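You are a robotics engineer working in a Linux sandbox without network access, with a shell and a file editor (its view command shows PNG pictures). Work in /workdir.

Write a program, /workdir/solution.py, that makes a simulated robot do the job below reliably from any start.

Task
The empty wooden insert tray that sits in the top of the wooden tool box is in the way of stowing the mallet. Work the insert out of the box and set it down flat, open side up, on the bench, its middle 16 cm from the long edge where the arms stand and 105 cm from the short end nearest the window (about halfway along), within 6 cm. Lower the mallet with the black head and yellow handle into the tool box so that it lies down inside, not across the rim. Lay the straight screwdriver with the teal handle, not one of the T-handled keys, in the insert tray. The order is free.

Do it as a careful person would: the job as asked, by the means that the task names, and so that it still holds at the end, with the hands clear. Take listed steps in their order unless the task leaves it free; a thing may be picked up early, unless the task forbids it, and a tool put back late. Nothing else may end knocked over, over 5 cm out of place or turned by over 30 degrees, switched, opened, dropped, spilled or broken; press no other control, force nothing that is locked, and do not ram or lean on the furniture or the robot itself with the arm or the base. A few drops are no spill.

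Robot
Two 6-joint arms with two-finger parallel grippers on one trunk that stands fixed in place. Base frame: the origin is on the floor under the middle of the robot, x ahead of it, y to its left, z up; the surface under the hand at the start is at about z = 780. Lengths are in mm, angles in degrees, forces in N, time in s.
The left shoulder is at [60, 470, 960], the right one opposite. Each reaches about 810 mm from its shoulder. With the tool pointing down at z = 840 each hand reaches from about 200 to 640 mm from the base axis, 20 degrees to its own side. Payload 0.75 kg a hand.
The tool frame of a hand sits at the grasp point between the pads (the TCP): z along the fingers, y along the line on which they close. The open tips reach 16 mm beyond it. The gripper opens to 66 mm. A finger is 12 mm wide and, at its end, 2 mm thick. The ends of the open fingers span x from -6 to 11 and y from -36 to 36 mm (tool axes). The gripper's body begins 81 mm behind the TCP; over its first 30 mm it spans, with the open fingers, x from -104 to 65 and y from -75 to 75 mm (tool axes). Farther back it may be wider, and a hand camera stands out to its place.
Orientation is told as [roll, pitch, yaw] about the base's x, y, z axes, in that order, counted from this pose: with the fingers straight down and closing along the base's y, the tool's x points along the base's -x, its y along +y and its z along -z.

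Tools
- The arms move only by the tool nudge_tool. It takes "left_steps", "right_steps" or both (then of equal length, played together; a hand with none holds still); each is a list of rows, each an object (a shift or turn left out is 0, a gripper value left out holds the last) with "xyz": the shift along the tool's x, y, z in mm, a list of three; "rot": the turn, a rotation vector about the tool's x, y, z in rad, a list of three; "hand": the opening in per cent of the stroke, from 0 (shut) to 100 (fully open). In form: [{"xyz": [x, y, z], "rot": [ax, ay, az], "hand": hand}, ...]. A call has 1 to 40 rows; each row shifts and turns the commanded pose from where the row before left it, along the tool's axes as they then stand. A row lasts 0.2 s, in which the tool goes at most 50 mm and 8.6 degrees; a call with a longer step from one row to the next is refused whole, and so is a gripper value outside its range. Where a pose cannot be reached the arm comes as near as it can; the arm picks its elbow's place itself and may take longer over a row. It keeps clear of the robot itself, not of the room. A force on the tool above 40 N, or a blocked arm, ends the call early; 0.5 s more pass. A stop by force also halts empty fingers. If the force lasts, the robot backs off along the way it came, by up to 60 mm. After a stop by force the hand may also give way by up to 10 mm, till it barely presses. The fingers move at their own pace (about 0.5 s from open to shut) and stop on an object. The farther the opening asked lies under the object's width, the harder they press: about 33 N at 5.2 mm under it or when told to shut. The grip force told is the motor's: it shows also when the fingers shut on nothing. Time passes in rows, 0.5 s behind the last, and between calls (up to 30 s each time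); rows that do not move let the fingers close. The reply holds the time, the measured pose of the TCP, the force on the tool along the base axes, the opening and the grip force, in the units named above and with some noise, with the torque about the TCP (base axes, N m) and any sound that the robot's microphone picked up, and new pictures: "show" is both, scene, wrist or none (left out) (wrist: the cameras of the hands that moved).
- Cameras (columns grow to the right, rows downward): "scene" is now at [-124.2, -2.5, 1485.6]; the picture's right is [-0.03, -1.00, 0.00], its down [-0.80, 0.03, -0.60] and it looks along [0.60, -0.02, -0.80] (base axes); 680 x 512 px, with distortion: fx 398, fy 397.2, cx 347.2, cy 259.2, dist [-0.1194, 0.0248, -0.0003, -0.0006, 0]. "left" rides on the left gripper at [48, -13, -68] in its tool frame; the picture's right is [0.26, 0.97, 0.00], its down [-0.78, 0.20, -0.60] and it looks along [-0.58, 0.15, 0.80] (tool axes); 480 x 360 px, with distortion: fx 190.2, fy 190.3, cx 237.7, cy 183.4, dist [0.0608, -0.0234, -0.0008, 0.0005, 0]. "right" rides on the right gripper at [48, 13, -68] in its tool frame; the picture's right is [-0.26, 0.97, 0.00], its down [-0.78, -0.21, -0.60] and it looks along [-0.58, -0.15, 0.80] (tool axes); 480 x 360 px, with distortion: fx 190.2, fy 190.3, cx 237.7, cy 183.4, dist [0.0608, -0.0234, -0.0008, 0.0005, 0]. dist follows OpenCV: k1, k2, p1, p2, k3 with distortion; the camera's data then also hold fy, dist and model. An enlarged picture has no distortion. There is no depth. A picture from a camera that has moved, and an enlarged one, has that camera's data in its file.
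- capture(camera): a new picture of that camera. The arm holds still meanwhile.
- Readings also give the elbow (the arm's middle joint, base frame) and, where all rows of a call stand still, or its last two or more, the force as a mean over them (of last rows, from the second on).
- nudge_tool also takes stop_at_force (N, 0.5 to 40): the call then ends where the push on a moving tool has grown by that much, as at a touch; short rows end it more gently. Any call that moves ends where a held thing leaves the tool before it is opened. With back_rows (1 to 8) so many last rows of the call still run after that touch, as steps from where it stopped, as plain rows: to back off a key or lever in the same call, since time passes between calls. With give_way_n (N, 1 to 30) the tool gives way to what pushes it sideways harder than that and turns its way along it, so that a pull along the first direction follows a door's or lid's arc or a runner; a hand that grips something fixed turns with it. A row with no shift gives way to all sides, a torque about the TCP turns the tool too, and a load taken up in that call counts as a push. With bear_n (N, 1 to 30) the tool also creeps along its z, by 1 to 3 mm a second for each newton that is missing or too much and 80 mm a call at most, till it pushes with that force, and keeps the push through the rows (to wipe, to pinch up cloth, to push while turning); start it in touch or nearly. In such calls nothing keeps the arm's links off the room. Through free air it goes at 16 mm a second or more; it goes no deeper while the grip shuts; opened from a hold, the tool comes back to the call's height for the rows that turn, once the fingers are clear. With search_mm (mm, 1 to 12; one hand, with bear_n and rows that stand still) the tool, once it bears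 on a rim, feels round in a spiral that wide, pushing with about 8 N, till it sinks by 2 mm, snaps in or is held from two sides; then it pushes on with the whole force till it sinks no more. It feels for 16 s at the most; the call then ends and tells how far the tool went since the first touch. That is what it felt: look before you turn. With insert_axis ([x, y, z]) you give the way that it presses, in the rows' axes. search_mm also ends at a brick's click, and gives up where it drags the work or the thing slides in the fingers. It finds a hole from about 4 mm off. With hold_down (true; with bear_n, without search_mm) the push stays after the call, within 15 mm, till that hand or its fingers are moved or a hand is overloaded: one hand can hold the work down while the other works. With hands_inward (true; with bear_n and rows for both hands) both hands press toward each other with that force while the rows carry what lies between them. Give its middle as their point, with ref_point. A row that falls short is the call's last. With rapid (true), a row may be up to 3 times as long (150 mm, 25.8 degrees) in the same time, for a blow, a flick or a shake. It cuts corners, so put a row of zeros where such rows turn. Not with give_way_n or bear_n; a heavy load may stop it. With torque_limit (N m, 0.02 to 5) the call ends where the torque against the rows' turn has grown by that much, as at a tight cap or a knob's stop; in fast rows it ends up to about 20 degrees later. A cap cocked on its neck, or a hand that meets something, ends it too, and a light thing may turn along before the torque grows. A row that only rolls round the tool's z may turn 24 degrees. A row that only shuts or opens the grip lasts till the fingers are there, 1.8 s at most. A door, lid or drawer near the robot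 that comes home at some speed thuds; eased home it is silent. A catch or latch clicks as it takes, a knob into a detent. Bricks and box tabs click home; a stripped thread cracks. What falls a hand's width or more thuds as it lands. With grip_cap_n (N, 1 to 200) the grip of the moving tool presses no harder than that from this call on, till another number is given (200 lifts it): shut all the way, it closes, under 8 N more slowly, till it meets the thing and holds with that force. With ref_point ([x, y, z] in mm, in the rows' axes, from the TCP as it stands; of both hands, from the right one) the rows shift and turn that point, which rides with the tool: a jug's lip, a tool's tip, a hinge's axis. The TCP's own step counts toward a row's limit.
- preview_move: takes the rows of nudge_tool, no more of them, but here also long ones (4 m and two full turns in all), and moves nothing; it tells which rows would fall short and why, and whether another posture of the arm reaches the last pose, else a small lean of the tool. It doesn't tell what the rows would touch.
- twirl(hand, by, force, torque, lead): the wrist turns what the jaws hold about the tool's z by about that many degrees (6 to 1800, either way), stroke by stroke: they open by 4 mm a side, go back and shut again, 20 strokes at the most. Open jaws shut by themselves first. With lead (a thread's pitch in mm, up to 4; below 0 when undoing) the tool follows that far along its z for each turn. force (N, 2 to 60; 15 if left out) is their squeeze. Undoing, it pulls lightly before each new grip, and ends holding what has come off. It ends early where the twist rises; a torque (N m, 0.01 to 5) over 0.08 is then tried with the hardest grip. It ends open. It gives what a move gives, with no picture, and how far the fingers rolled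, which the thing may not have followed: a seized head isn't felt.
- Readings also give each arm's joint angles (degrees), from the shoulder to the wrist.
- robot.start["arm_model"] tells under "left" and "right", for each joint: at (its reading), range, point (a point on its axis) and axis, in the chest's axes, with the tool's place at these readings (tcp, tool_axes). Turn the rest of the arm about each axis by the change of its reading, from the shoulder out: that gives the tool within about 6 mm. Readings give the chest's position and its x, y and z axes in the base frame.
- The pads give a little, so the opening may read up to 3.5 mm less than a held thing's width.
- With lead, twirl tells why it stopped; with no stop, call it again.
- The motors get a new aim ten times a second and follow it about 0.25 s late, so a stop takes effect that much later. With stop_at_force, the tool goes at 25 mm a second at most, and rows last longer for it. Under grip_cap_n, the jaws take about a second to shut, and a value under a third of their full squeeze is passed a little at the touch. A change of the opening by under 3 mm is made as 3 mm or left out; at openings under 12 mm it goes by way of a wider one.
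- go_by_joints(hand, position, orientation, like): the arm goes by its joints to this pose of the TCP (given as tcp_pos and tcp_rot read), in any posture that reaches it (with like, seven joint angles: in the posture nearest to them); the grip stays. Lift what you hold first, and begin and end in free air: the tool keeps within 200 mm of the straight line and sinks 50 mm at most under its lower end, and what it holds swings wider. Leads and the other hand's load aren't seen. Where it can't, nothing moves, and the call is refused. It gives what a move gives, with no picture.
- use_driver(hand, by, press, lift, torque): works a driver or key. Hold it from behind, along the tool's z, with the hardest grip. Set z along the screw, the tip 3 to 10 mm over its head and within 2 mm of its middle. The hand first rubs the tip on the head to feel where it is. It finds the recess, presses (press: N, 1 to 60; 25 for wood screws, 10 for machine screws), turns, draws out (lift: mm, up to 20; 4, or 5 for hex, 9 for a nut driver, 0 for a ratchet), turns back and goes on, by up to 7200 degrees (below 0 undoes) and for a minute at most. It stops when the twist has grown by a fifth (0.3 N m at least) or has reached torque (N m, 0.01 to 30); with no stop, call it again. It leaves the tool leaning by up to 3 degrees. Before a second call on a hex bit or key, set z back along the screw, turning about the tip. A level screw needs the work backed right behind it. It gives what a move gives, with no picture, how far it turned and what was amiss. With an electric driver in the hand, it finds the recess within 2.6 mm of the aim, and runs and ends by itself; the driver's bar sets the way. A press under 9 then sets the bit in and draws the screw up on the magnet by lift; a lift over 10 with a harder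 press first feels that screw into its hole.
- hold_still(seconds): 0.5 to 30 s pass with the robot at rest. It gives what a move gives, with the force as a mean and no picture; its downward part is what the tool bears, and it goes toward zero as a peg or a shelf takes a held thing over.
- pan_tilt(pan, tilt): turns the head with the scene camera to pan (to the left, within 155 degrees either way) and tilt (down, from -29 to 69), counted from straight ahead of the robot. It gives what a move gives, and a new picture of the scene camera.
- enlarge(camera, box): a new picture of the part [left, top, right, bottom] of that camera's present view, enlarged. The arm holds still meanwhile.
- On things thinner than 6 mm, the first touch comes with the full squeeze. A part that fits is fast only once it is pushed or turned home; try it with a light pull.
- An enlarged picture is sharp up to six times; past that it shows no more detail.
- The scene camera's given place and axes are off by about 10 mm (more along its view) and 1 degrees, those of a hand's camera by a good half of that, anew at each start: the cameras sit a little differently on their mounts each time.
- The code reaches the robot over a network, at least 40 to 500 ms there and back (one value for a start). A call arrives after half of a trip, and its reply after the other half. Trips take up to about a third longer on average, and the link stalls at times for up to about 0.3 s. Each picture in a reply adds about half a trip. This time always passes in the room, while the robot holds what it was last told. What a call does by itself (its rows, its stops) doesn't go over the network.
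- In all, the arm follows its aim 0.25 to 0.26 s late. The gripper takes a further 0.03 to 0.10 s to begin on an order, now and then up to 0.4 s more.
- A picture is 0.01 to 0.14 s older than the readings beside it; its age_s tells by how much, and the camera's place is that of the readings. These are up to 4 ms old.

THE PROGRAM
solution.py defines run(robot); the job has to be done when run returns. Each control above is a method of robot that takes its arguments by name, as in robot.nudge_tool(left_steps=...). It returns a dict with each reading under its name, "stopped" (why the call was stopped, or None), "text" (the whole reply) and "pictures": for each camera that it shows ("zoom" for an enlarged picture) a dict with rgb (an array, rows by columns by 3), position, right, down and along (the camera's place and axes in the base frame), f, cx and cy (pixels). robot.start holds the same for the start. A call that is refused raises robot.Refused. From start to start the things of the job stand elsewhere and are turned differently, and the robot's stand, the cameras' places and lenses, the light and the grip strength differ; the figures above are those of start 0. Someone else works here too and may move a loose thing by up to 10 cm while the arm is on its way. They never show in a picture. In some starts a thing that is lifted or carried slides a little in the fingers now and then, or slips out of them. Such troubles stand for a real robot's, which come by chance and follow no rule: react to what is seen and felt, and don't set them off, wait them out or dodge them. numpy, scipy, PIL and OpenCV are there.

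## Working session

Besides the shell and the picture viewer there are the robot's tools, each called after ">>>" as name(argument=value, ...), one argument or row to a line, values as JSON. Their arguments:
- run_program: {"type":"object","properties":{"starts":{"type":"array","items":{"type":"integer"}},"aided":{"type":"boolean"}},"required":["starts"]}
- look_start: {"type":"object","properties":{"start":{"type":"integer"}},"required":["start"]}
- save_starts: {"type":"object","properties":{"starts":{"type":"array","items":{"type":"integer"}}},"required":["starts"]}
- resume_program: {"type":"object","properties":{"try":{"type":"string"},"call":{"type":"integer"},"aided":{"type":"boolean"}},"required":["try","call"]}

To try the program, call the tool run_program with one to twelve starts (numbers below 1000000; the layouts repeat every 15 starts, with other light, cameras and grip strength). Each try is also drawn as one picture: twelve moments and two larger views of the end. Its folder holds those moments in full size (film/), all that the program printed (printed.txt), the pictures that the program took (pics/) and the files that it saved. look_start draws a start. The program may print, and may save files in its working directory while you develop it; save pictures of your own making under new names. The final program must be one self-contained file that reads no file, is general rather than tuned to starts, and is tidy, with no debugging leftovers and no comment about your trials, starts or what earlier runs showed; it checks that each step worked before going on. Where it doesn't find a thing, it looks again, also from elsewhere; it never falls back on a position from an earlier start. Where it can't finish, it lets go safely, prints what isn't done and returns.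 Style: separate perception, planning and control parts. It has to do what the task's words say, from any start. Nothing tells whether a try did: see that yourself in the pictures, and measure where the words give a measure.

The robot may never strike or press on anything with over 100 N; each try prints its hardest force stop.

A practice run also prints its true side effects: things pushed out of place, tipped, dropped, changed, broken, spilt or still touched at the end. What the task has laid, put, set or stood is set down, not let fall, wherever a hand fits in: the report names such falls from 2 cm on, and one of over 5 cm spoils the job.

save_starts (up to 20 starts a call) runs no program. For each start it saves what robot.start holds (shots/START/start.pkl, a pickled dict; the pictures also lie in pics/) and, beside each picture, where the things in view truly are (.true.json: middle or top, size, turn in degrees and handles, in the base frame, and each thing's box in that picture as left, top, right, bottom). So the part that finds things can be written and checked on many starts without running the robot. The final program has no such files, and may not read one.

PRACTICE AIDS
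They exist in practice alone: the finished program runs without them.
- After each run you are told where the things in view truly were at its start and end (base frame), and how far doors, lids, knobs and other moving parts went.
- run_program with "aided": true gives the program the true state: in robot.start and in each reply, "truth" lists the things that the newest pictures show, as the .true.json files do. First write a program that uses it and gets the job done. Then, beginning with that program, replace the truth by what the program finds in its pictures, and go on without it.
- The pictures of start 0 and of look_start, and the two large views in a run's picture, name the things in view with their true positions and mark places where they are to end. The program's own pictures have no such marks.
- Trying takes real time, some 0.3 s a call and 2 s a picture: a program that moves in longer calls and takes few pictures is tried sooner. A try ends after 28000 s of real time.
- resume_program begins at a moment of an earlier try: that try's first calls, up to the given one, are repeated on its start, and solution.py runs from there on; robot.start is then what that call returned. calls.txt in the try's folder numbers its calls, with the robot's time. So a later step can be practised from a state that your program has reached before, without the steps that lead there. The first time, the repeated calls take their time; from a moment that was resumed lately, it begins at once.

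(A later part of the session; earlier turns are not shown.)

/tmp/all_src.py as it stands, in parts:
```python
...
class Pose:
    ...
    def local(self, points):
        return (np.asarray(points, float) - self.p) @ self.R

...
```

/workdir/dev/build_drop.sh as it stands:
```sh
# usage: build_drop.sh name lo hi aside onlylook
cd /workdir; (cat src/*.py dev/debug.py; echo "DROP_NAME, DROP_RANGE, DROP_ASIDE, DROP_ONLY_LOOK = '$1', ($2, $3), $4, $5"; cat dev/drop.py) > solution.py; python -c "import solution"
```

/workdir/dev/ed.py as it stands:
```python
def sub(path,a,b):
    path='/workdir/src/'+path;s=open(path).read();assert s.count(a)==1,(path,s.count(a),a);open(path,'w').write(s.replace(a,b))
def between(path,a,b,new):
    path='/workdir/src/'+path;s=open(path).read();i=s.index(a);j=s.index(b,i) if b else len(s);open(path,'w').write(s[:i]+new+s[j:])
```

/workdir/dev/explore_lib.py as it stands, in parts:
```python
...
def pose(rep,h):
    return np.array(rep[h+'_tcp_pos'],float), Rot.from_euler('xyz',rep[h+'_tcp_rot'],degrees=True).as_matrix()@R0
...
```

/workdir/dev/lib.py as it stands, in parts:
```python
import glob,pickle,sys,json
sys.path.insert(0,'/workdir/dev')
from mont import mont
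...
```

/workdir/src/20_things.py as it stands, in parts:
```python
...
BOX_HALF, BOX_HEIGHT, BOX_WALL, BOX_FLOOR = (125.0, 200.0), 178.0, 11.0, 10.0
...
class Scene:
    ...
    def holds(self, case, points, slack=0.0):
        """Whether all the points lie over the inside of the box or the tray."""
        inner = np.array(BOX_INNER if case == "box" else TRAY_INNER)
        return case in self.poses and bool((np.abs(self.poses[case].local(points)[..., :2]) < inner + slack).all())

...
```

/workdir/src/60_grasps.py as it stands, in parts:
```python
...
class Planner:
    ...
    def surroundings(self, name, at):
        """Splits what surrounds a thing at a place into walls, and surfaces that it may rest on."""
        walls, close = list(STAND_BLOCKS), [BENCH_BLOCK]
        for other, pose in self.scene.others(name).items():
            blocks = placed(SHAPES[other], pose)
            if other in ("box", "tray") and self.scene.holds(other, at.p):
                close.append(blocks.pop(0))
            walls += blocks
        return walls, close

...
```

```bash
cd /workdir && cat > /tmp/e.py <<'EOF'
import sys; sys.path.insert(0,'/workdir/dev')
from ed import *
sub('60_grasps.py','''            if other in ("box", "tray") and self.scene.holds(other, at.p):
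                close.append(blocks.pop(0))
            walls += blocks
''','''            if other == "box" and pose.local(at.p)[2] > BOX_HEIGHT - 10:
                close, blocks = close + blocks, []
            elif other in ("box", "tray") and self.scene.holds(other, at.p):
                close.append(blocks.pop(0))
            walls += blocks
''')
EOF
python /tmp/e.py; cat src/34_tools.py; sh dev/build_drop.sh mallet 0.45 1.0 3.0 False && echo ok
```

```text
# ----------------------------------------------------------------------------
# Perception: the mallet and the screwdriver
# ----------------------------------------------------------------------------

YELLOW, DARK, TEAL = range(3)
TOOL_AREA = ((STAND_FRONT, 920.0), (-760.0, 760.0))


class Silhouette:
    """Spots along the outline of a thing made of painted rods, where its paint should stand out from what is beside it.

    Each rod is (start, end, radius, paint, the ends that stand free).
    """

    def __init__(self, rods):
        rows = []
        for start, end, radius, paint, free_ends in rods:
            start, end = np.array(start, float), np.array(end, float)
            axis, count = unit(end - start), max(1, round(np.linalg.norm(end - start) / 12))
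            for share, side, gap in itertools.product((np.arange(count) + 0.5) / count, (-1, 1), (0.25, 0.7)):
                rows.append((*(start + share * (end - start)), *axis, side * radius, 0, side, 0, gap * radius, paint))
            for (way, point), side, gap in itertools.product(((-1, start), (1, end)), (-0.4, 0.4), (0.3, 0.7, 1.3)):
                bulge = way * radius * (way in free_ends)
                rows.append((*point, *axis, side * radius, bulge, 0, way, gap * min(radius, 12), paint))
        rows = np.array(rows)
        self.centres, self.axes, self.paint = rows[:, :3], rows[:, 3:6], rows[:, 11].astype(int)
        self.side, self.bulge, self.out_side, self.out_along, self.gap = rows[:, 6:11].T[..., None]

    def contrasts(self, view, sight, positions, turns):
        """For each pose and spot, how well the paint stands out (-1 to 1), and whether the spot is in sight."""
        turns = (view.pose.R.T @ turns).transpose(0, 2, 1)
        centres, axes = self.centres @ turns + view.pose.local(positions)[:, None], self.axes @ turns
        rays = unit(centres)
        across = np.cross(axes, rays)
        sine = np.linalg.norm(across, axis=-1, keepdims=True) + 1e-6
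        across /= sine
        slant = np.minimum(np.sqrt(np.maximum(1 - sine ** 2, 0)) / sine, 1.5)
        edge = centres + self.side * across + self.bulge * slant * axes
        outward = (self.out_side * across + self.out_along * axes) * np.maximum(self.gap, 1.5 * centres[..., 2:] / view.focal[0])
        values, seen = [], True
        for q in (edge - outward, edge + outward):
            uv = view.pixels(q)
            seen = seen & view.within(sight, q, uv)
            values.append(view.sample(view.paints, uv)[:, np.arange(len(self.paint)), self.paint])
        step = values[0] - values[1]
        return step / (0.8 + np.abs(step)), seen

    def scores(self, sights, positions, turns):
        """From 0 to 1, how well the thing shows at each pose in some (view, sight) pairs."""
        total, count = 0.0, 0.25 * len(self.paint)
        for view, sight in sights:
            contrast, seen = self.contrasts(view, sight, positions, turns)
            total, count = total + (contrast * seen).sum(axis=1), count + seen.sum(axis=1)
        return total / count

    def fit(self, sights, frame, offset, sigma, rounds=6, count=160):
        """Shifts and turns the frame along its own axes, by about sigma, till the thing at that offset shows best."""
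        rng = np.random.default_rng(0)
        sigma = np.array(sigma, float)
        mean, spread = np.zeros(6), np.diag((sigma > 0) * 1.0)
        for _ in range(rounds):
            steps = mean + rng.normal(size=(count, 6)) @ spread.T * (sigma > 0)
            steps[0] = mean
            turns = frame.R @ Rotation.from_rotvec(np.radians((steps * sigma)[:, 3:])).as_matrix()
            scores = self.scores(sights, frame.apply((steps * sigma)[:, :3]) + turns @ offset.p, turns @ offset.R)
            best = steps[np.argsort(0.003 * (steps ** 2).sum(axis=1) - scores)[:count // 8]]
            mean, spread = best.mean(axis=0), 1.2 * np.linalg.cholesky(np.cov(best.T) + 1e-3 * np.eye(6))
        pose = frame @ Pose.small(mean * sigma) @ offset
        return pose, float(self.scores(sights, pose.p[None], pose.R[None])[0])


def along_x(part, paint, free_ends=()):
    return (part[0], 0, 0), (part[1], 0, 0), part[2], paint, free_ends


class ToolFinder:
    """Finds a tool that lies level: roughly by the paint of its handle, then exactly by its outline."""

    CLEAR_PAINT = 0.28

    def __init__(self, rods, parts, lying, lookalikes):
        self.whole, self.handle, self.lying = Silhouette(rods), Silhouette(rods[:1]), lying
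        self.shape, self.lookalikes = Turnery(parts), lookalikes
        start, end, self.radius, self.paint, _ = rods[0]
        self.span = start[0], end[0]
        self.middle = Pose((np.mean(self.span), 0, 0))

    def seeds(self, view, sight, z, count=30):
        """Points on a level, a handle's width apart, that are richest in the handle's paint."""
        xs, ys = np.meshgrid(np.arange(*TOOL_AREA[0], 3.0), np.arange(*TOOL_AREA[1], 3.0))
        points = np.dstack([xs, ys, np.full_like(xs, z)])
        q = view.pose.local(points)
        uv = view.pixels(q)
        paint = np.tanh(0.4 * view.sample(view.paints, uv)[..., self.paint]) * view.within(sight, q, uv)
        rich = cv2.GaussianBlur(paint, (0, 0), self.radius / 6) - cv2.GaussianBlur(paint, (0, 0), self.radius / 1.2)
        seeds = []
        while len(seeds) < count and rich.max() > 0.06:
            row, column = np.unravel_index(rich.argmax(), rich.shape)
            seeds.append(points[row, column])
            cv2.circle(rich, (int(column), int(row)), 11, 0.0, -1)
        return np.reshape(seeds, (-1, 3))

    def guesses(self, sights, floor):
        """Rough poses, the likeliest first."""
        level = self.lying(0, 0, 0, floor)
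        seeds = np.concatenate([self.seeds(*pair, (level @ self.middle).p[2]) for pair in sights])
        yaws = np.arange(0, 180, 6.0)
        spins = np.array([turn(UP, yaw) @ level.R for yaw in yaws])
        options = []
        for seed in seeds:
            yaw = yaws[self.handle.scores(sights, seed - spins @ self.middle.p, spins).argmax()]
            poses = [self.lying(*(seed - direction(way) * along)[:2], way, floor)
                     for way in (yaw, yaw + 180) for along in np.arange(*self.span, 8.0)]
            scores = self.whole.scores(sights, np.array([p.p for p in poses]), np.array([p.R for p in poses]))
            options.append((scores.max(), poses[scores.argmax()]))
        return [pose for score, pose in sorted(options, key=lambda option: -option[0]) if score > 0.1]

    def refit(self, sights, pose, floor, spread=6.0):
        pose = self.lying(*pose.p[:2], pose.yaw, floor)
        frame = Pose.flat(*(pose @ self.middle).p, pose.yaw)
        return self.whole.fit(sights, frame, frame.inverse() @ pose, (1.5 * spread, spread, 0, 0, 0, 0.7 * spread))

    def search(self, sights, floor):
        """Different (pose, score) pairs, the best first, enough to hold the tool besides its lookalikes."""
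        found = []
        for guess in self.guesses(sights, floor):
            if len(found) <= self.lookalikes and all((guess @ self.middle).gap(pose @ self.middle)[0] > 30 for pose, _ in found):
                found.append(self.refit(sights, guess, floor))
        return sorted(found, key=lambda fit: -fit[1])

    def confirm(self, sights, others, guess, sigma, pivot):
        """Fits the outline in the view that shows most of it; returns the pose, and how well outline and paint show."""
        view, sight = max(sights, key=lambda pair: len(self.shape.shown(pair[0], guess, others)))
        pose, edges = fit_shape([view], self.shape, others, guess, sigma, pivot, 200)
        paint = self.whole.scores([(view, sight)], pose.p[None], pose.R[None])[0]
        return pose, (edges or 0.0) * float(np.clip(paint / self.CLEAR_PAINT, 0, 1))


MALLET_FINDER = ToolFinder([along_x(SHAFT, YELLOW), along_x(GRIP, DARK), along_x(CAP, YELLOW, (1,)),
                            ((0, -HEAD_HALF, 0), (0, HEAD_HALF, 0), HEAD_RADIUS, DARK, (-1, 1))], MALLET_PARTS, lying_mallet, 2)
DRIVER_FINDER = ToolFinder([along_x(HANDLE, TEAL, (-1, 1))], DRIVER_PARTS, lying_driver, 6)
FINDERS = {"mallet": MALLET_FINDER, "screwdriver": DRIVER_FINDER}


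def blade_scores(view, sight, positions, turns):
    """From 0 to 1, how clearly a thin rod shows on each stretch of the blade and not past its tip; -1 where it is hidden."""
    line = np.outer(np.r_[np.linspace(BLADE[0] + 3, BLADE[1] - 10, 36), BLADE[1] + np.linspace(10, 28, 9)], (1, 0, 0))
    q = view.pose.local(line @ turns.transpose(0, 2, 1) + positions[:, None])
    aside = unit(np.cross(q[:, -1:] - q[:, :1], q)) * np.maximum(BLADE[2] + 1.5, 2.0 * q[..., 2:] / view.focal[0])
    left, middle, right = (view.sample(view.shade, view.pixels(q + side * aside)).mean(axis=-1).reshape(-1, 5, 9)
                           for side in (-1, 0, 1))
    one, other = np.median(middle - left, axis=2), np.median(middle - right, axis=2)
    ridge = np.minimum(np.abs(one), np.abs(other)) * (one * other > 0)
    seen = view.within(sight, q, view.pixels(q)).reshape(-1, 5, 9).all(axis=2)
    weakest = np.maximum(np.where(seen, ridge, 1.0)[:, :4].min(axis=1) - (ridge * seen)[:, 4], 0)
    return np.where(seen[:, :4].sum(axis=1) >= 3, weakest / (weakest + 0.05), -1.0)


def with_blade(sights, handle):
    """The pose near a handle's at which handle and blade together show best, and the blade's score there."""
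    poses = [handle @ Pose.flat(0, aside, 0, swing) for aside in np.arange(-4, 4.1, 1.0) for swing in np.arange(-20, 20.1, 0.8)]
    positions, turns = np.array([pose.p for pose in poses]), np.array([pose.R for pose in poses])
    blades = np.max([blade_scores(*pair, positions, turns) for pair in sights], axis=0)
    best = np.argmax(DRIVER_FINDER.whole.scores(sights, positions, turns) + 0.5 * np.maximum(blades, 0))
    return poses[best], float(blades[best])


def weigh_screwdriver(sights, others, handle, known):
    """The screwdriver's pose if a handle is its own, and how much speaks for that; known is its former pose, or None."""
    paint, ways = DRIVER_FINDER.whole.scores(sights, handle.p[None], handle.R[None])[0], []
    for way in (0, 180):
        guess, blade = with_blade(sights, handle @ Pose.flat(0, 0, 0, way))
        pose, edges = DRIVER_FINDER.confirm(sights, others, guess, (5, 3, 0, 0, 0, 2.5), guess @ Pose((30, 0, 0)))
        distance, angle = guess.gap(known) if known else (np.inf, np.inf)
        alike, hidden = distance < 130 and angle < 45, blade < 0
        rank = (edges or 0.6) + 0.5 * (0.25 if hidden else blade) + 0.15 * alike
        evidence = paint + 0.7 * max(blade - 0.55, 0) + 0.14 * (distance + angle < 35 and (hidden or blade > 0.25))
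        ways.append((rank, hidden and not alike, pose if edges else guess, evidence))
    _, _, pose, evidence = max(ways, key=lambda way: way[0])
    return pose, None if all(way[1] for way in ways) else evidence


ok
```

>>> run_program(
  starts=[180,183,186,187,189,190],
  aided=true,
)

```text
start 180: the program ran to its end; ended at 500 s after 242 calls; force stops 0; side effects: none; picture: runs/028_start180/film.png
truly, at the start (base frame, mm): tool tray middle [340.0, 69.0, 942.0], turned -90.0 degrees; stone workbench top [800.0, 340.0, 780.0], turned -90.0 degrees; rubber mallet middle [480.0, -365.0, 809.0], turned 20.0 degrees; wooden tool box middle [347.0, -20.0, 869.0], turned -90.0 degrees; teal screwdriver middle [492.0, 334.0, 789.0], turned 89.0 degrees; tool tray top [340.0, 69.0, 934.0], turned -90.0 degrees; adjustable spanner middle [259.0, -85.0, 798.0], turned -89.0 degrees; long T-handle hex key middle [324.0, 50.0, 795.0], turned -96.0 degrees; 13 mm spanner middle [394.0, 34.0, 794.0], turned -78.0 degrees; long red screwdriver middle [435.0, -78.0, 800.0], turned -91.0 degrees
truly, at the end (base frame, mm): tool tray middle [335.0, 326.0, 794.0], turned -90.0 degrees; stone workbench top [800.0, 340.0, 780.0], turned -90.0 degrees; rubber mallet middle [385.0, -110.0, 907.0], turned -41.0 degrees; wooden tool box middle [347.0, -20.0, 869.0], turned -90.0 degrees; teal screwdriver middle [332.0, 322.0, 795.0], turned 138.0 degrees; tool tray top [335.0, 326.0, 786.0], turned -90.0 degrees; clutch rotor middle [425.0, 725.0, 840.0], turned to -0.0 degrees (shut 0.0, open 360.0); primer bulb middle [395.0, 788.0, 873.0], slid to -0.0 (shut 0.0, open 6.0); spark plug middle [508.0, -558.0, 791.0], turned -78.0 degrees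; stripped engine middle [451.0, 747.0, 844.0], turned -90.0 degrees; choke lever middle [437.0, 821.0, 893.0], turned to 0.0 degrees (shut 0.0, open 60.0); spark plug middle [547.0, -568.0, 790.0], turned -107.0 degrees; steel parts tray middle [540.0, -590.0, 791.0], turned -86.0 degrees
truly, parts that move: clutch rotor turns from 0 (shut) to 360 (open) degrees: -0 at the start, -0 to -0 on the way, -0 at the end; primer bulb slides from 0 (shut) to 6 (open) mm: -0 at the start, -0 to -0 on the way, -0 at the end; choke lever turns from 0 (shut) to 60 (open) degrees: 0 at the start, 0 to 0 on the way, 0 at the end; clutch drum turns from 0 (shut) to 360 (open) degrees: 0 at the start, 0 to 0 on the way, 0 at the end
DROP at share 0.77 aside 4.2: [118.5, -207.0, 260.5] [-6.0, -11.0, 130.7]
Trying again: the mallet has slipped out.
Trying again: the screwdriver has slipped out.
Not done: the mallet does not lie in the tool box.

start 183: the program ran to its end; ended at 317 s after 145 calls; force stops 0; side effects: none; picture: runs/028_start183/film.png
truly, at the start (base frame, mm): tool tray middle [340.0, 69.0, 942.0], turned -90.0 degrees; stone workbench top [800.0, 340.0, 780.0], turned -90.0 degrees; rubber mallet middle [561.0, -301.0, 809.0], turned -177.0 degrees; wooden tool box middle [347.0, -20.0, 869.0], turned -90.0 degrees; teal screwdriver middle [621.0, 245.0, 789.0], turned -6.0 degrees; tool tray top [340.0, 69.0, 934.0], turned -90.0 degrees; adjustable spanner middle [259.0, -85.0, 798.0], turned -89.0 degrees; 13 mm spanner middle [394.0, 34.0, 794.0], turned -78.0 degrees; long red screwdriver middle [435.0, -78.0, 800.0], turned -91.0 degrees
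truly, at the end (base frame, mm): tool tray middle [347.0, 325.0, 794.0], turned -90.0 degrees; stone workbench top [800.0, 340.0, 780.0], turned -90.0 degrees; rubber mallet middle [355.0, -26.0, 809.0], turned -95.0 degrees; wooden tool box middle [347.0, -20.0, 869.0], turned -90.0 degrees; teal screwdriver middle [621.0, 245.0, 789.0], turned -6.0 degrees; tool tray top [347.0, 325.0, 786.0], turned -90.0 degrees; clutch rotor middle [425.0, 725.0, 840.0], turned to -0.0 degrees (shut 0.0, open 360.0); primer bulb middle [395.0, 788.0, 873.0], slid to -0.0 (shut 0.0, open 6.0); stripped engine middle [451.0, 747.0, 844.0], turned -90.0 degrees; spark plug middle [520.0, -558.0, 791.0], turned -82.0 degrees; choke lever middle [437.0, 821.0, 893.0], turned to 0.0 degrees (shut 0.0, open 60.0); short T-spanner middle [544.0, 560.0, 786.0], turned 18.0 degrees; steel parts tray middle [551.0, -593.0, 791.0], turned -91.0 degrees
truly, parts that move: clutch rotor turns from 0 (shut) to 360 (open) degrees: -0 at the start, -0 to -0 on the way, -0 at the end; primer bulb slides from 0 (shut) to 6 (open) mm: -0 at the start, -0 to -0 on the way, -0 at the end; choke lever turns from 0 (shut) to 60 (open) degrees: 0 at the start, 0 to 0 on the way, 0 at the end; clutch drum turns from 0 (shut) to 360 (open) degrees: 0 at the start, 0 to 0 on the way, 0 at the end; clutch rotor turns from 0 (shut) to 360 (open) degrees: -0 at the start, -0 to -0 on the way, -0 at the end; clutch rotor turns from 0 (shut) to 360 (open) degrees: 0 at the start, 0 to 0 on the way, 0 at the end
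DROP at share 0.79 aside 0.6: [-3.7, -211.8, 251.8] [-1.2, 2.9, 56.3]
Trying again: the mallet has slipped out.
Not done: practice ended early.

start 186: the program ran to its end; ended at 520 s after 230 calls; force stops 0; side effects: none; picture: runs/028_start186/film.png
truly, at the start (base frame, mm): tool tray middle [390.0, 69.0, 942.0], turned -90.0 degrees; stone workbench top [850.0, 340.0, 780.0], turned -90.0 degrees; rubber mallet middle [516.0, -342.0, 809.0], turned 15.0 degrees; wooden tool box middle [397.0, -20.0, 869.0], turned -90.0 degrees; teal screwdriver middle [618.0, 233.0, 789.0], turned -147.0 degrees; tool tray top [390.0, 69.0, 934.0], turned -90.0 degrees; adjustable spanner middle [309.0, -85.0, 798.0], turned -89.0 degrees; long T-handle hex key middle [374.0, 50.0, 795.0], turned -96.0 degrees; 13 mm spanner middle [444.0, 34.0, 794.0], turned -78.0 degrees; long red screwdriver middle [485.0, -78.0, 800.0], turned -91.0 degrees
truly, at the end (base frame, mm): tool tray middle [393.0, 331.0, 794.0], turned -89.0 degrees; stone workbench top [850.0, 340.0, 780.0], turned -90.0 degrees; rubber mallet middle [553.0, -51.0, 914.0], turned -59.0 degrees; wooden tool box middle [397.0, -20.0, 869.0], turned -90.0 degrees; teal screwdriver middle [392.0, 327.0, 795.0], turned -148.0 degrees; tool tray top [393.0, 331.0, 786.0], turned -89.0 degrees; clutch rotor middle [475.0, 725.0, 840.0], turned to -0.0 degrees (shut 0.0, open 360.0); primer bulb middle [445.0, 788.0, 873.0], slid to -0.0 (shut 0.0, open 6.0); stripped engine middle [501.0, 747.0, 844.0], turned -90.0 degrees; choke lever middle [487.0, 821.0, 893.0], turned to 0.0 degrees (shut 0.0, open 60.0); short T-spanner middle [594.0, 560.0, 786.0], turned 18.0 degrees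; spark plug middle [558.0, -558.0, 791.0], turned -78.0 degrees
truly, parts that move: clutch rotor turns from 0 (shut) to 360 (open) degrees: -0 at the start, -0 to -0 on the way, -0 at the end; primer bulb slides from 0 (shut) to 6 (open) mm: -0 at the start, -0 to -0 on the way, -0 at the end; choke lever turns from 0 (shut) to 60 (open) degrees: 0 at the start, 0 to 0 on the way, 0 at the end; clutch drum turns from 0 (shut) to 360 (open) degrees: 0 at the start, 0 to 0 on the way, 0 at the end; clutch rotor turns from 0 (shut) to 360 (open) degrees: -0 at the start, -0 to -0 on the way, -0 at the end; clutch rotor turns from 0 (shut) to 360 (open) degrees: 0 at the start, 0 to 0 on the way, 0 at the end
DROP at share 0.79 aside -0.5: [103.5, -190.0, 259.0] [-6.3, -11.7, 125.3]
Trying again: the mallet has slipped out.
Trying again: the mallet is not where it was.
Trying again: the mallet is not where it was.
Trying again: the mallet is not where it was.
Trying again: the mallet is not where it was.
Trying again: the mallet is not where it was.
Not done: the mallet does not lie in the tool box.

start 187: the program ran to its end; ended at 288 s after 142 calls; force stops 0; side effects: mallet was dropped, not set down; picture: runs/028_start187/film.png
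truly, at the start (base frame, mm): tool tray middle [440.0, 69.0, 942.0], turned -90.0 degrees; stone workbench top [900.0, 340.0, 780.0], turned -90.0 degrees; rubber mallet middle [570.0, -310.0, 809.0], turned -177.0 degrees; wooden tool box middle [447.0, -20.0, 869.0], turned -90.0 degrees; teal screwdriver middle [636.0, 349.0, 789.0], turned 68.0 degrees; tool tray top [440.0, 69.0, 934.0], turned -90.0 degrees; 13 mm spanner middle [494.0, 34.0, 794.0], turned -78.0 degrees; long red screwdriver middle [535.0, -78.0, 800.0], turned -91.0 degrees
truly, at the end (base frame, mm): tool tray middle [443.0, 337.0, 794.0], turned -1.0 degrees; stone workbench top [900.0, 340.0, 780.0], turned -90.0 degrees; rubber mallet middle [495.0, -12.0, 819.0], turned -97.0 degrees; wooden tool box middle [447.0, -20.0, 869.0], turned -90.0 degrees; teal screwdriver middle [444.0, 330.0, 795.0], turned 45.0 degrees; tool tray top [443.0, 337.0, 786.0], turned -1.0 degrees; primer bulb middle [495.0, 788.0, 873.0], slid to -0.0 (shut 0.0, open 6.0); clutch rotor middle [525.0, 725.0, 840.0], turned to -0.0 degrees (shut 0.0, open 360.0)
truly, parts that move: primer bulb slides from 0 (shut) to 6 (open) mm: -0 at the start, -0 to -0 on the way, -0 at the end; clutch rotor turns from 0 (shut) to 360 (open) degrees: -0 at the start, -0 to -0 on the way, -0 at the end; clutch drum turns from 0 (shut) to 360 (open) degrees: 0 at the start, 0 to 0 on the way, 0 at the end
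DROP at share 0.95 aside 4.2: [6.6, -151.4, 242.6] [0.7, -7.4, 82.1]
Trying again: the mallet has slipped out.
Not done: the mallet fell into its place and has not been set down there.

start 189: the program ran to its end; ended at 509 s after 213 calls; force stops 0; side effects: none; picture: runs/028_start189/film.png
truly, at the start (base frame, mm): tool tray middle [390.0, 69.0, 942.0], turned -90.0 degrees; stone workbench top [850.0, 340.0, 780.0], turned -90.0 degrees; rubber mallet middle [618.0, -320.0, 809.0], turned -170.0 degrees; wooden tool box middle [397.0, -20.0, 869.0], turned -90.0 degrees; teal screwdriver middle [681.0, 241.0, 789.0], turned -148.0 degrees; tool tray top [390.0, 69.0, 934.0], turned -90.0 degrees; adjustable spanner middle [309.0, -85.0, 798.0], turned -89.0 degrees; 13 mm spanner middle [444.0, 34.0, 794.0], turned -78.0 degrees; long red screwdriver middle [485.0, -78.0, 800.0], turned -91.0 degrees
truly, at the end (base frame, mm): tool tray middle [407.0, 337.0, 794.0], turned 1.0 degrees; stone workbench top [850.0, 340.0, 780.0], turned -90.0 degrees; rubber mallet middle [463.0, -270.0, 919.0], turned -94.0 degrees; wooden tool box middle [397.0, -20.0, 869.0], turned -90.0 degrees; teal screwdriver middle [416.0, 341.0, 795.0], turned 137.0 degrees; tool tray top [407.0, 337.0, 786.0], turned 1.0 degrees; primer bulb middle [445.0, 788.0, 873.0], slid to -0.0 (shut 0.0, open 6.0); clutch rotor middle [475.0, 725.0, 840.0], turned to -0.0 degrees (shut 0.0, open 360.0); stripped engine middle [501.0, 747.0, 844.0], turned -90.0 degrees; spark plug middle [558.0, -558.0, 791.0], turned -78.0 degrees; choke lever middle [487.0, 821.0, 893.0], turned to 0.0 degrees (shut 0.0, open 60.0)
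truly, parts that move: clutch rotor turns from 0 (shut) to 360 (open) degrees: -0 at the start, -0 to -0 on the way, -0 at the end; primer bulb slides from 0 (shut) to 6 (open) mm: -0 at the start, -0 to -0 on the way, -0 at the end; choke lever turns from 0 (shut) to 60 (open) degrees: 0 at the start, 0 to 0 on the way, 0 at the end; clutch drum turns from 0 (shut) to 360 (open) degrees: 0 at the start, 0 to 0 on the way, 0 at the end
DROP at share 0.87 aside -4.2: [30.1, -222.9, 253.1] [0.4, -16.3, 68.5]
Trying again: the mallet has slipped out.
Trying again: the mallet is not where it was.
Trying again: the fingers missed the mallet.
Trying again: the fingers missed the mallet.
Trying again: the mallet is not where it was.
Trying again: the mallet is not where it was.
Not done: the mallet does not lie in the tool box.

start 190: the program ran to its end; ended at 600 s after 261 calls; force stops 2, the hardest at 40 N; side effects: mallet was dropped, not set down; picture: runs/028_start190/film.png
truly, at the start (base frame, mm): tool tray middle [390.0, 69.0, 942.0], turned -90.0 degrees; stone workbench top [850.0, 340.0, 780.0], turned -90.0 degrees; rubber mallet middle [582.0, -331.0, 809.0], turned 162.0 degrees; wooden tool box middle [397.0, -20.0, 869.0], turned -90.0 degrees; teal screwdriver middle [680.0, 226.0, 789.0], turned -175.0 degrees; tool tray top [390.0, 69.0, 934.0], turned -90.0 degrees; adjustable spanner middle [309.0, -85.0, 798.0], turned -89.0 degrees; 13 mm spanner middle [444.0, 34.0, 794.0], turned -78.0 degrees; long red screwdriver middle [485.0, -78.0, 800.0], turned -91.0 degrees
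truly, at the end (base frame, mm): tool tray middle [394.0, 333.0, 794.0], turned -90.0 degrees; stone workbench top [850.0, 340.0, 780.0], turned -90.0 degrees; rubber mallet middle [519.0, -300.0, 815.0], turned -168.0 degrees; wooden tool box middle [397.0, -19.0, 869.0], turned -90.0 degrees; teal screwdriver middle [400.0, 340.0, 795.0], turned -161.0 degrees; tool tray top [394.0, 333.0, 786.0], turned -90.0 degrees; primer bulb middle [445.0, 787.0, 873.0], slid to -0.0 (shut 0.0, open 6.0); clutch rotor middle [475.0, 725.0, 840.0], turned to -0.0 degrees (shut 0.0, open 360.0); spark plug middle [558.0, -559.0, 791.0], turned -78.0 degrees; stripped engine middle [501.0, 747.0, 844.0], turned -90.0 degrees; choke lever middle [487.0, 821.0, 893.0], turned to 0.0 degrees (shut 0.0, open 60.0)
truly, parts that move: clutch rotor turns from 0 (shut) to 360 (open) degrees: -0 at the start, -0 to -0 on the way, -0 at the end; primer bulb slides from 0 (shut) to 6 (open) mm: -0 at the start, -0 to -0 on the way, -0 at the end; choke lever turns from 0 (shut) to 60 (open) degrees: 0 at the start, 0 to 0 on the way, 0 at the end; clutch drum turns from 0 (shut) to 360 (open) degrees: 0 at the start, 0 to 0 on the way, 0 at the end; clutch rotor turns from 0 (shut) to 360 (open) degrees: -0 at the start, -0 to -0 on the way, -0 at the end; clutch rotor turns from 0 (shut) to 360 (open) degrees: 0 at the start, 0 to 0 on the way, 0 at the end
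DROP at share 0.58 aside 0.1: [-6.7, -271.2, 251.4] [1.3, 1.7, 11.6]
Trying again: the mallet has slipped out.
Trying again: the mallet is not where it was.
Trying again: the mallet is not where it was.
Trying again: the fingers missed the mallet.
Trying again: the mallet is not where it was.
Trying again: the right arm stopped: stopped in row 13 (right hand): the force on the tool passed its limit at 40 N (the readings are from after the stop); the commanded pose is now the measured one.
Not done: the mallet does not lie in the tool box.
```

```bash
cd /workdir && python dev/brief.py 028 | cut -c1-330 | grep -v tray_p; python - <<'EOF'
import cv2,numpy as np
ims=[cv2.imread(f'runs/028_start{s}/film.png')[600:,54:586] for s in (180,183,186,187,189,190)]
cv2.imwrite('view/a.png',np.vstack([np.hstack(ims[:3]),np.hstack(ims[3:])]))
EOF
```

```text
028_start180 
  57 r mallet_pick 0.22 t20 f1 w19.2 h(49 -0 -6;1°) 
   !! DROP at share 0.77 aside 4.2: [118.5, -207.0, 260.5] [-6.0, -11.0, 130.7] w0.0 
   !! Trying again: the mallet has slipped out. no-mal ERRmal@80[58,-9,-98] 
  81 l screwdriver_pick 0.53 t10 f-0 w16.0 h(2 0 10;2°) h(-0 0 7;1°) s f13 h(-1 0 4;0°) s f16 h(-1 0 3;0°) s f16 h(-1 0 3;0°) ERRscr@123[1,3,18] s f17 h(-1 -0 3;1°) s f17 h(-1 -0 4;0°) ERRscr@141[1,3,18] s f17 h(-1 0 4;1°) s f17 h(-1 -0 4;1°) s f16 !left 
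   !! Trying again: the screwdriver has slipped out. 
  171 l screwdriver_pick 0.06 t0 f2 w16.0 h(16 1 9;1°) f-6 VIEW no-malH VIEW no-malH VIEW no-malH VIEW no-malH VIEW no-malH VIEW no-malH VIEW no-malH VIEW no-malH VIEW no-malH VIEW no-malH VIEW no-malH VIEW no-malH 
   !! Not done: the mallet does not lie in the tool box.
028_start183 
  61 r mallet_pick 0.55 t0 
  61 r mallet_pull 0.04 t16 ERRmal@64[-47,0,0] 
  64 r mallet_pull 0.16 t24 
  66 r mallet_pull 0.29 t25 f3 w25.6 f-2 
  86 r mallet_pick 0.05 t5 f-0 w19.1 h(61 1 -6;2°) 
   !! DROP at share 0.79 aside 0.6: [-3.7, -211.8, 251.8] [-1.2, 2.9, 56.3] w0.0 
   !! Trying again: the mallet has slipped out. no-mal 
  111 r mallet_pick 0.00 t0 f2 w17.6 h(49 -0 -16;4°) h(49 1 -16;1°) ERRmal@126[-4,2,22] s f-4 s f5 ERRmal@141[-17,3,20] ERRmal@144[-2,-2,20] 
   !! Not done: practice ended early.
028_start186 
  57 r mallet_pick 0.43 t20 f2 w19.2 h(49 -0 -6;1°) 
   !! DROP at share 0.79 aside -0.5: [103.5, -190.0, 259.0] [-6.3, -11.7, 125.3] w0.0 
   !! Trying again: the mallet has slipped out. ERRmal@80[61,0,-98] 
  81 l screwdriver_pick 0.38 t31 f3 w16.1 h(11 -3 13;2°) h(12 -3 14;2°) f-2 VIEW no-malH VIEW no-malH VIEW no-malH VIEW no-malH VIEW no-malH VIEW no-malH VIEW no-malH VIEW no-malH VIEW no-malH VIEW ERRmal@147[39,-174,-105] 
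  147 r mallet_pull 0.30 t25 no-malH 
   !! Trying again: the mallet is not where it was. no-mal no-mal no-mal VIEW no-malH VIEW ERRmal@165[37,-150,-105] 
  165 r mallet_pull 0.36 t11 no-malH 
   !! Trying again: the mallet is not where it was. no-mal no-mal VIEW no-malH VIEW no-malH VIEW ERRmal@185[22,-180,-105] 
  185 r mallet_pull 0.34 t8 no-malH 
   !! Trying again: the mallet is not where it was. no-mal no-mal no-mal VIEW no-malH VIEW ERRmal@202[40,-140,-105] 
  202 r mallet_pull 0.39 t18 no-malH 
   !! Trying again: the mallet is not where it was. no-mal VIEW no-malH VIEW ERRmal@217[44,-145,-105] 
  217 r mallet_pull 0.38 t18 no-malH 
   !! Trying again: the mallet is not where it was. no-mal no-mal VIEW ERRmal@229[197,502,-105] 
   !! Not done: the mallet does not lie in the tool box.
028_start187 
  60 r mallet_pick 0.33 t5 f2 w19.1 h(64 -0 -5;9°) 
   !! DROP at share 0.95 aside 4.2: [6.6, -151.4, 242.6] [0.7, -7.4, 82.1] w0.0 
   !! Trying again: the mallet has slipped out. no-mal ERRmal@82[-13,-54,0] 
  83 l screwdriver_pick 0.22 t10 f2 w16.2 h(19 2 10;1°) h(18 2 9;0°) h(18 2 9;0°) s f-1 no-mal no-mal VIEW no-malH VIEW no-malH VIEW no-malH VIEW no-malH VIEW VIEW 
   !! Not done: the mallet fell into its place and has not been set down there.
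028_start189 
  62 r mallet_pick 0.10 t10 
  66 r mallet_pick 0.47 t10 f1 w19.1 h(60 -0 -4;11°) !left 
   !! DROP at share 0.87 aside -4.2: [30.1, -222.9, 253.1] [0.4, -16.3, 68.5] w0.0 
   !! Trying again: the mallet has slipped out. no-mal no-mal no-mal VIEW ERRmal@96[-35,29,-106] 
  96 r mallet_pick 0.74 t0 
  96 r mallet_pull 0.00 t0 no-malH 
   !! Trying again: the mallet is not where it was. no-mal no-mal VIEW no-malH VIEW ERRmal@111[10,42,-108] 
  111 r mallet_pick 1.32 t0 
  111 r mallet_pull 0.08 t16 ERRmal@114[14,46,-108] f5 w12.1 
   !! Trying again: the fingers missed the mallet. 
  128 r mallet_pick 1.57 t0 
  128 r mallet_pull 0.14 t24 ERRmal@131[-23,55,-110] 
  131 r mallet_pull 0.35 t24 ERRmal@133[3,48,-110] s s f11 
   !! Trying again: the fingers missed the mallet. 
  149 r mallet_pick 1.54 t0 
  149 r mallet_pull 0.08 t16 no-malH 
   !! Trying again: the mallet is not where it was. no-mal no-mal no-mal VIEW ERRmal@161[33,11,-110] 
  161 r mallet_pick 0.70 t5 no-malH 
   !! Trying again: the mallet is not where it was. no-mal no-mal no-mal VIEW ERRmal@173[33,18,-110] 
  173 l screwdriver_pick 0.62 t41 ERRscr@178[1,-19,0] f3 w16.0 h(32 -2 13;2°) h(30 -2 12;1°) f-7 VIEW ERRmal@206[34,22,-110] VIEW ERRmal@212[36,26,-110] 
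   !! Not done: the mallet does not lie in the tool box.
028_start190 no-scr no-scr no-scr VIEW 
  64 r mallet_pick 0.59 t0 
  64 r mallet_pull 0.03 t8 s f2 w19.4 f-0 ERRscr@82[-18,-4,0] 
  82 r mallet_pick 0.04 t0 f2 w18.9 h(57 0 -6;1°) 
   !! DROP at share 0.58 aside 0.1: [-6.7, -271.2, 251.4] [1.3, 1.7, 11.6] w0.0 
   !! Trying again: the mallet has slipped out. no-mal ERRscr@104[-17,-4,0] VIEW no-malH VIEW ERRmal@110[0,26,-6] 
  110 r mallet_pull 0.73 t52 ERRmal@113[23,23,-6] 
  113 r mallet_pull 0.81 t52 ERRmal@115[30,28,-6] f-2 w24.3 f2 no-mal no-mal no-mal ERRscr@133[-18,-4,0] VIEW ERRmal@136[41,19,-6] 
  136 r mallet_pick 0.13 t10 no-malH 
   !! Trying again: the mallet is not where it was. no-mal no-mal ERRscr@144[-17,-4,0] VIEW ERRmal@147[17,19,-6] 
  147 r mallet_pick 0.15 t10 
  150 r mallet_pick 0.11 t5 no-malH 
   !! Trying again: the mallet is not where it was. no-mal no-mal ERRscr@157[-18,-4,0] VIEW ERRmal@160[56,16,-6] 
  160 r mallet_pick 0.04 t0 ERRmal@163[42,25,-6] s !40N f18 
   !! Trying again: the fingers missed the mallet. no-mal no-mal no-mal ERRscr@177[-18,-4,0] VIEW ERRmal@180[7,24,-6] 
  180 r mallet_pick 0.36 t5 no-malH 
   !! Trying again: the mallet is not where it was. no-mal no-mal ERRscr@188[-17,-4,0] VIEW 
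  191 r mallet_pick 0.00 t0 !40N 
   !! Trying again: the right arm stopped: stopped in row 13 (right hand): the force on the tool passed its limit at no-mal no-mal no-mal ERRscr@199[-18,-4,0] VIEW no-malH VIEW ERRmal@205[-27,14,-6] 
  205 l screwdriver_pick 0.39 t40 f-0 w16.5 h(25 1 11;0°) h(24 2 11;1°) s f1 no-mal no-mal no-mal VIEW no-malH VIEW ERRmal@242[-21,12,-6] VIEW no-malH VIEW VIEW no-malH VIEW ERRmal@260[-22,4,-6] 
   !! Not done: the mallet does not lie in the tool box.
```

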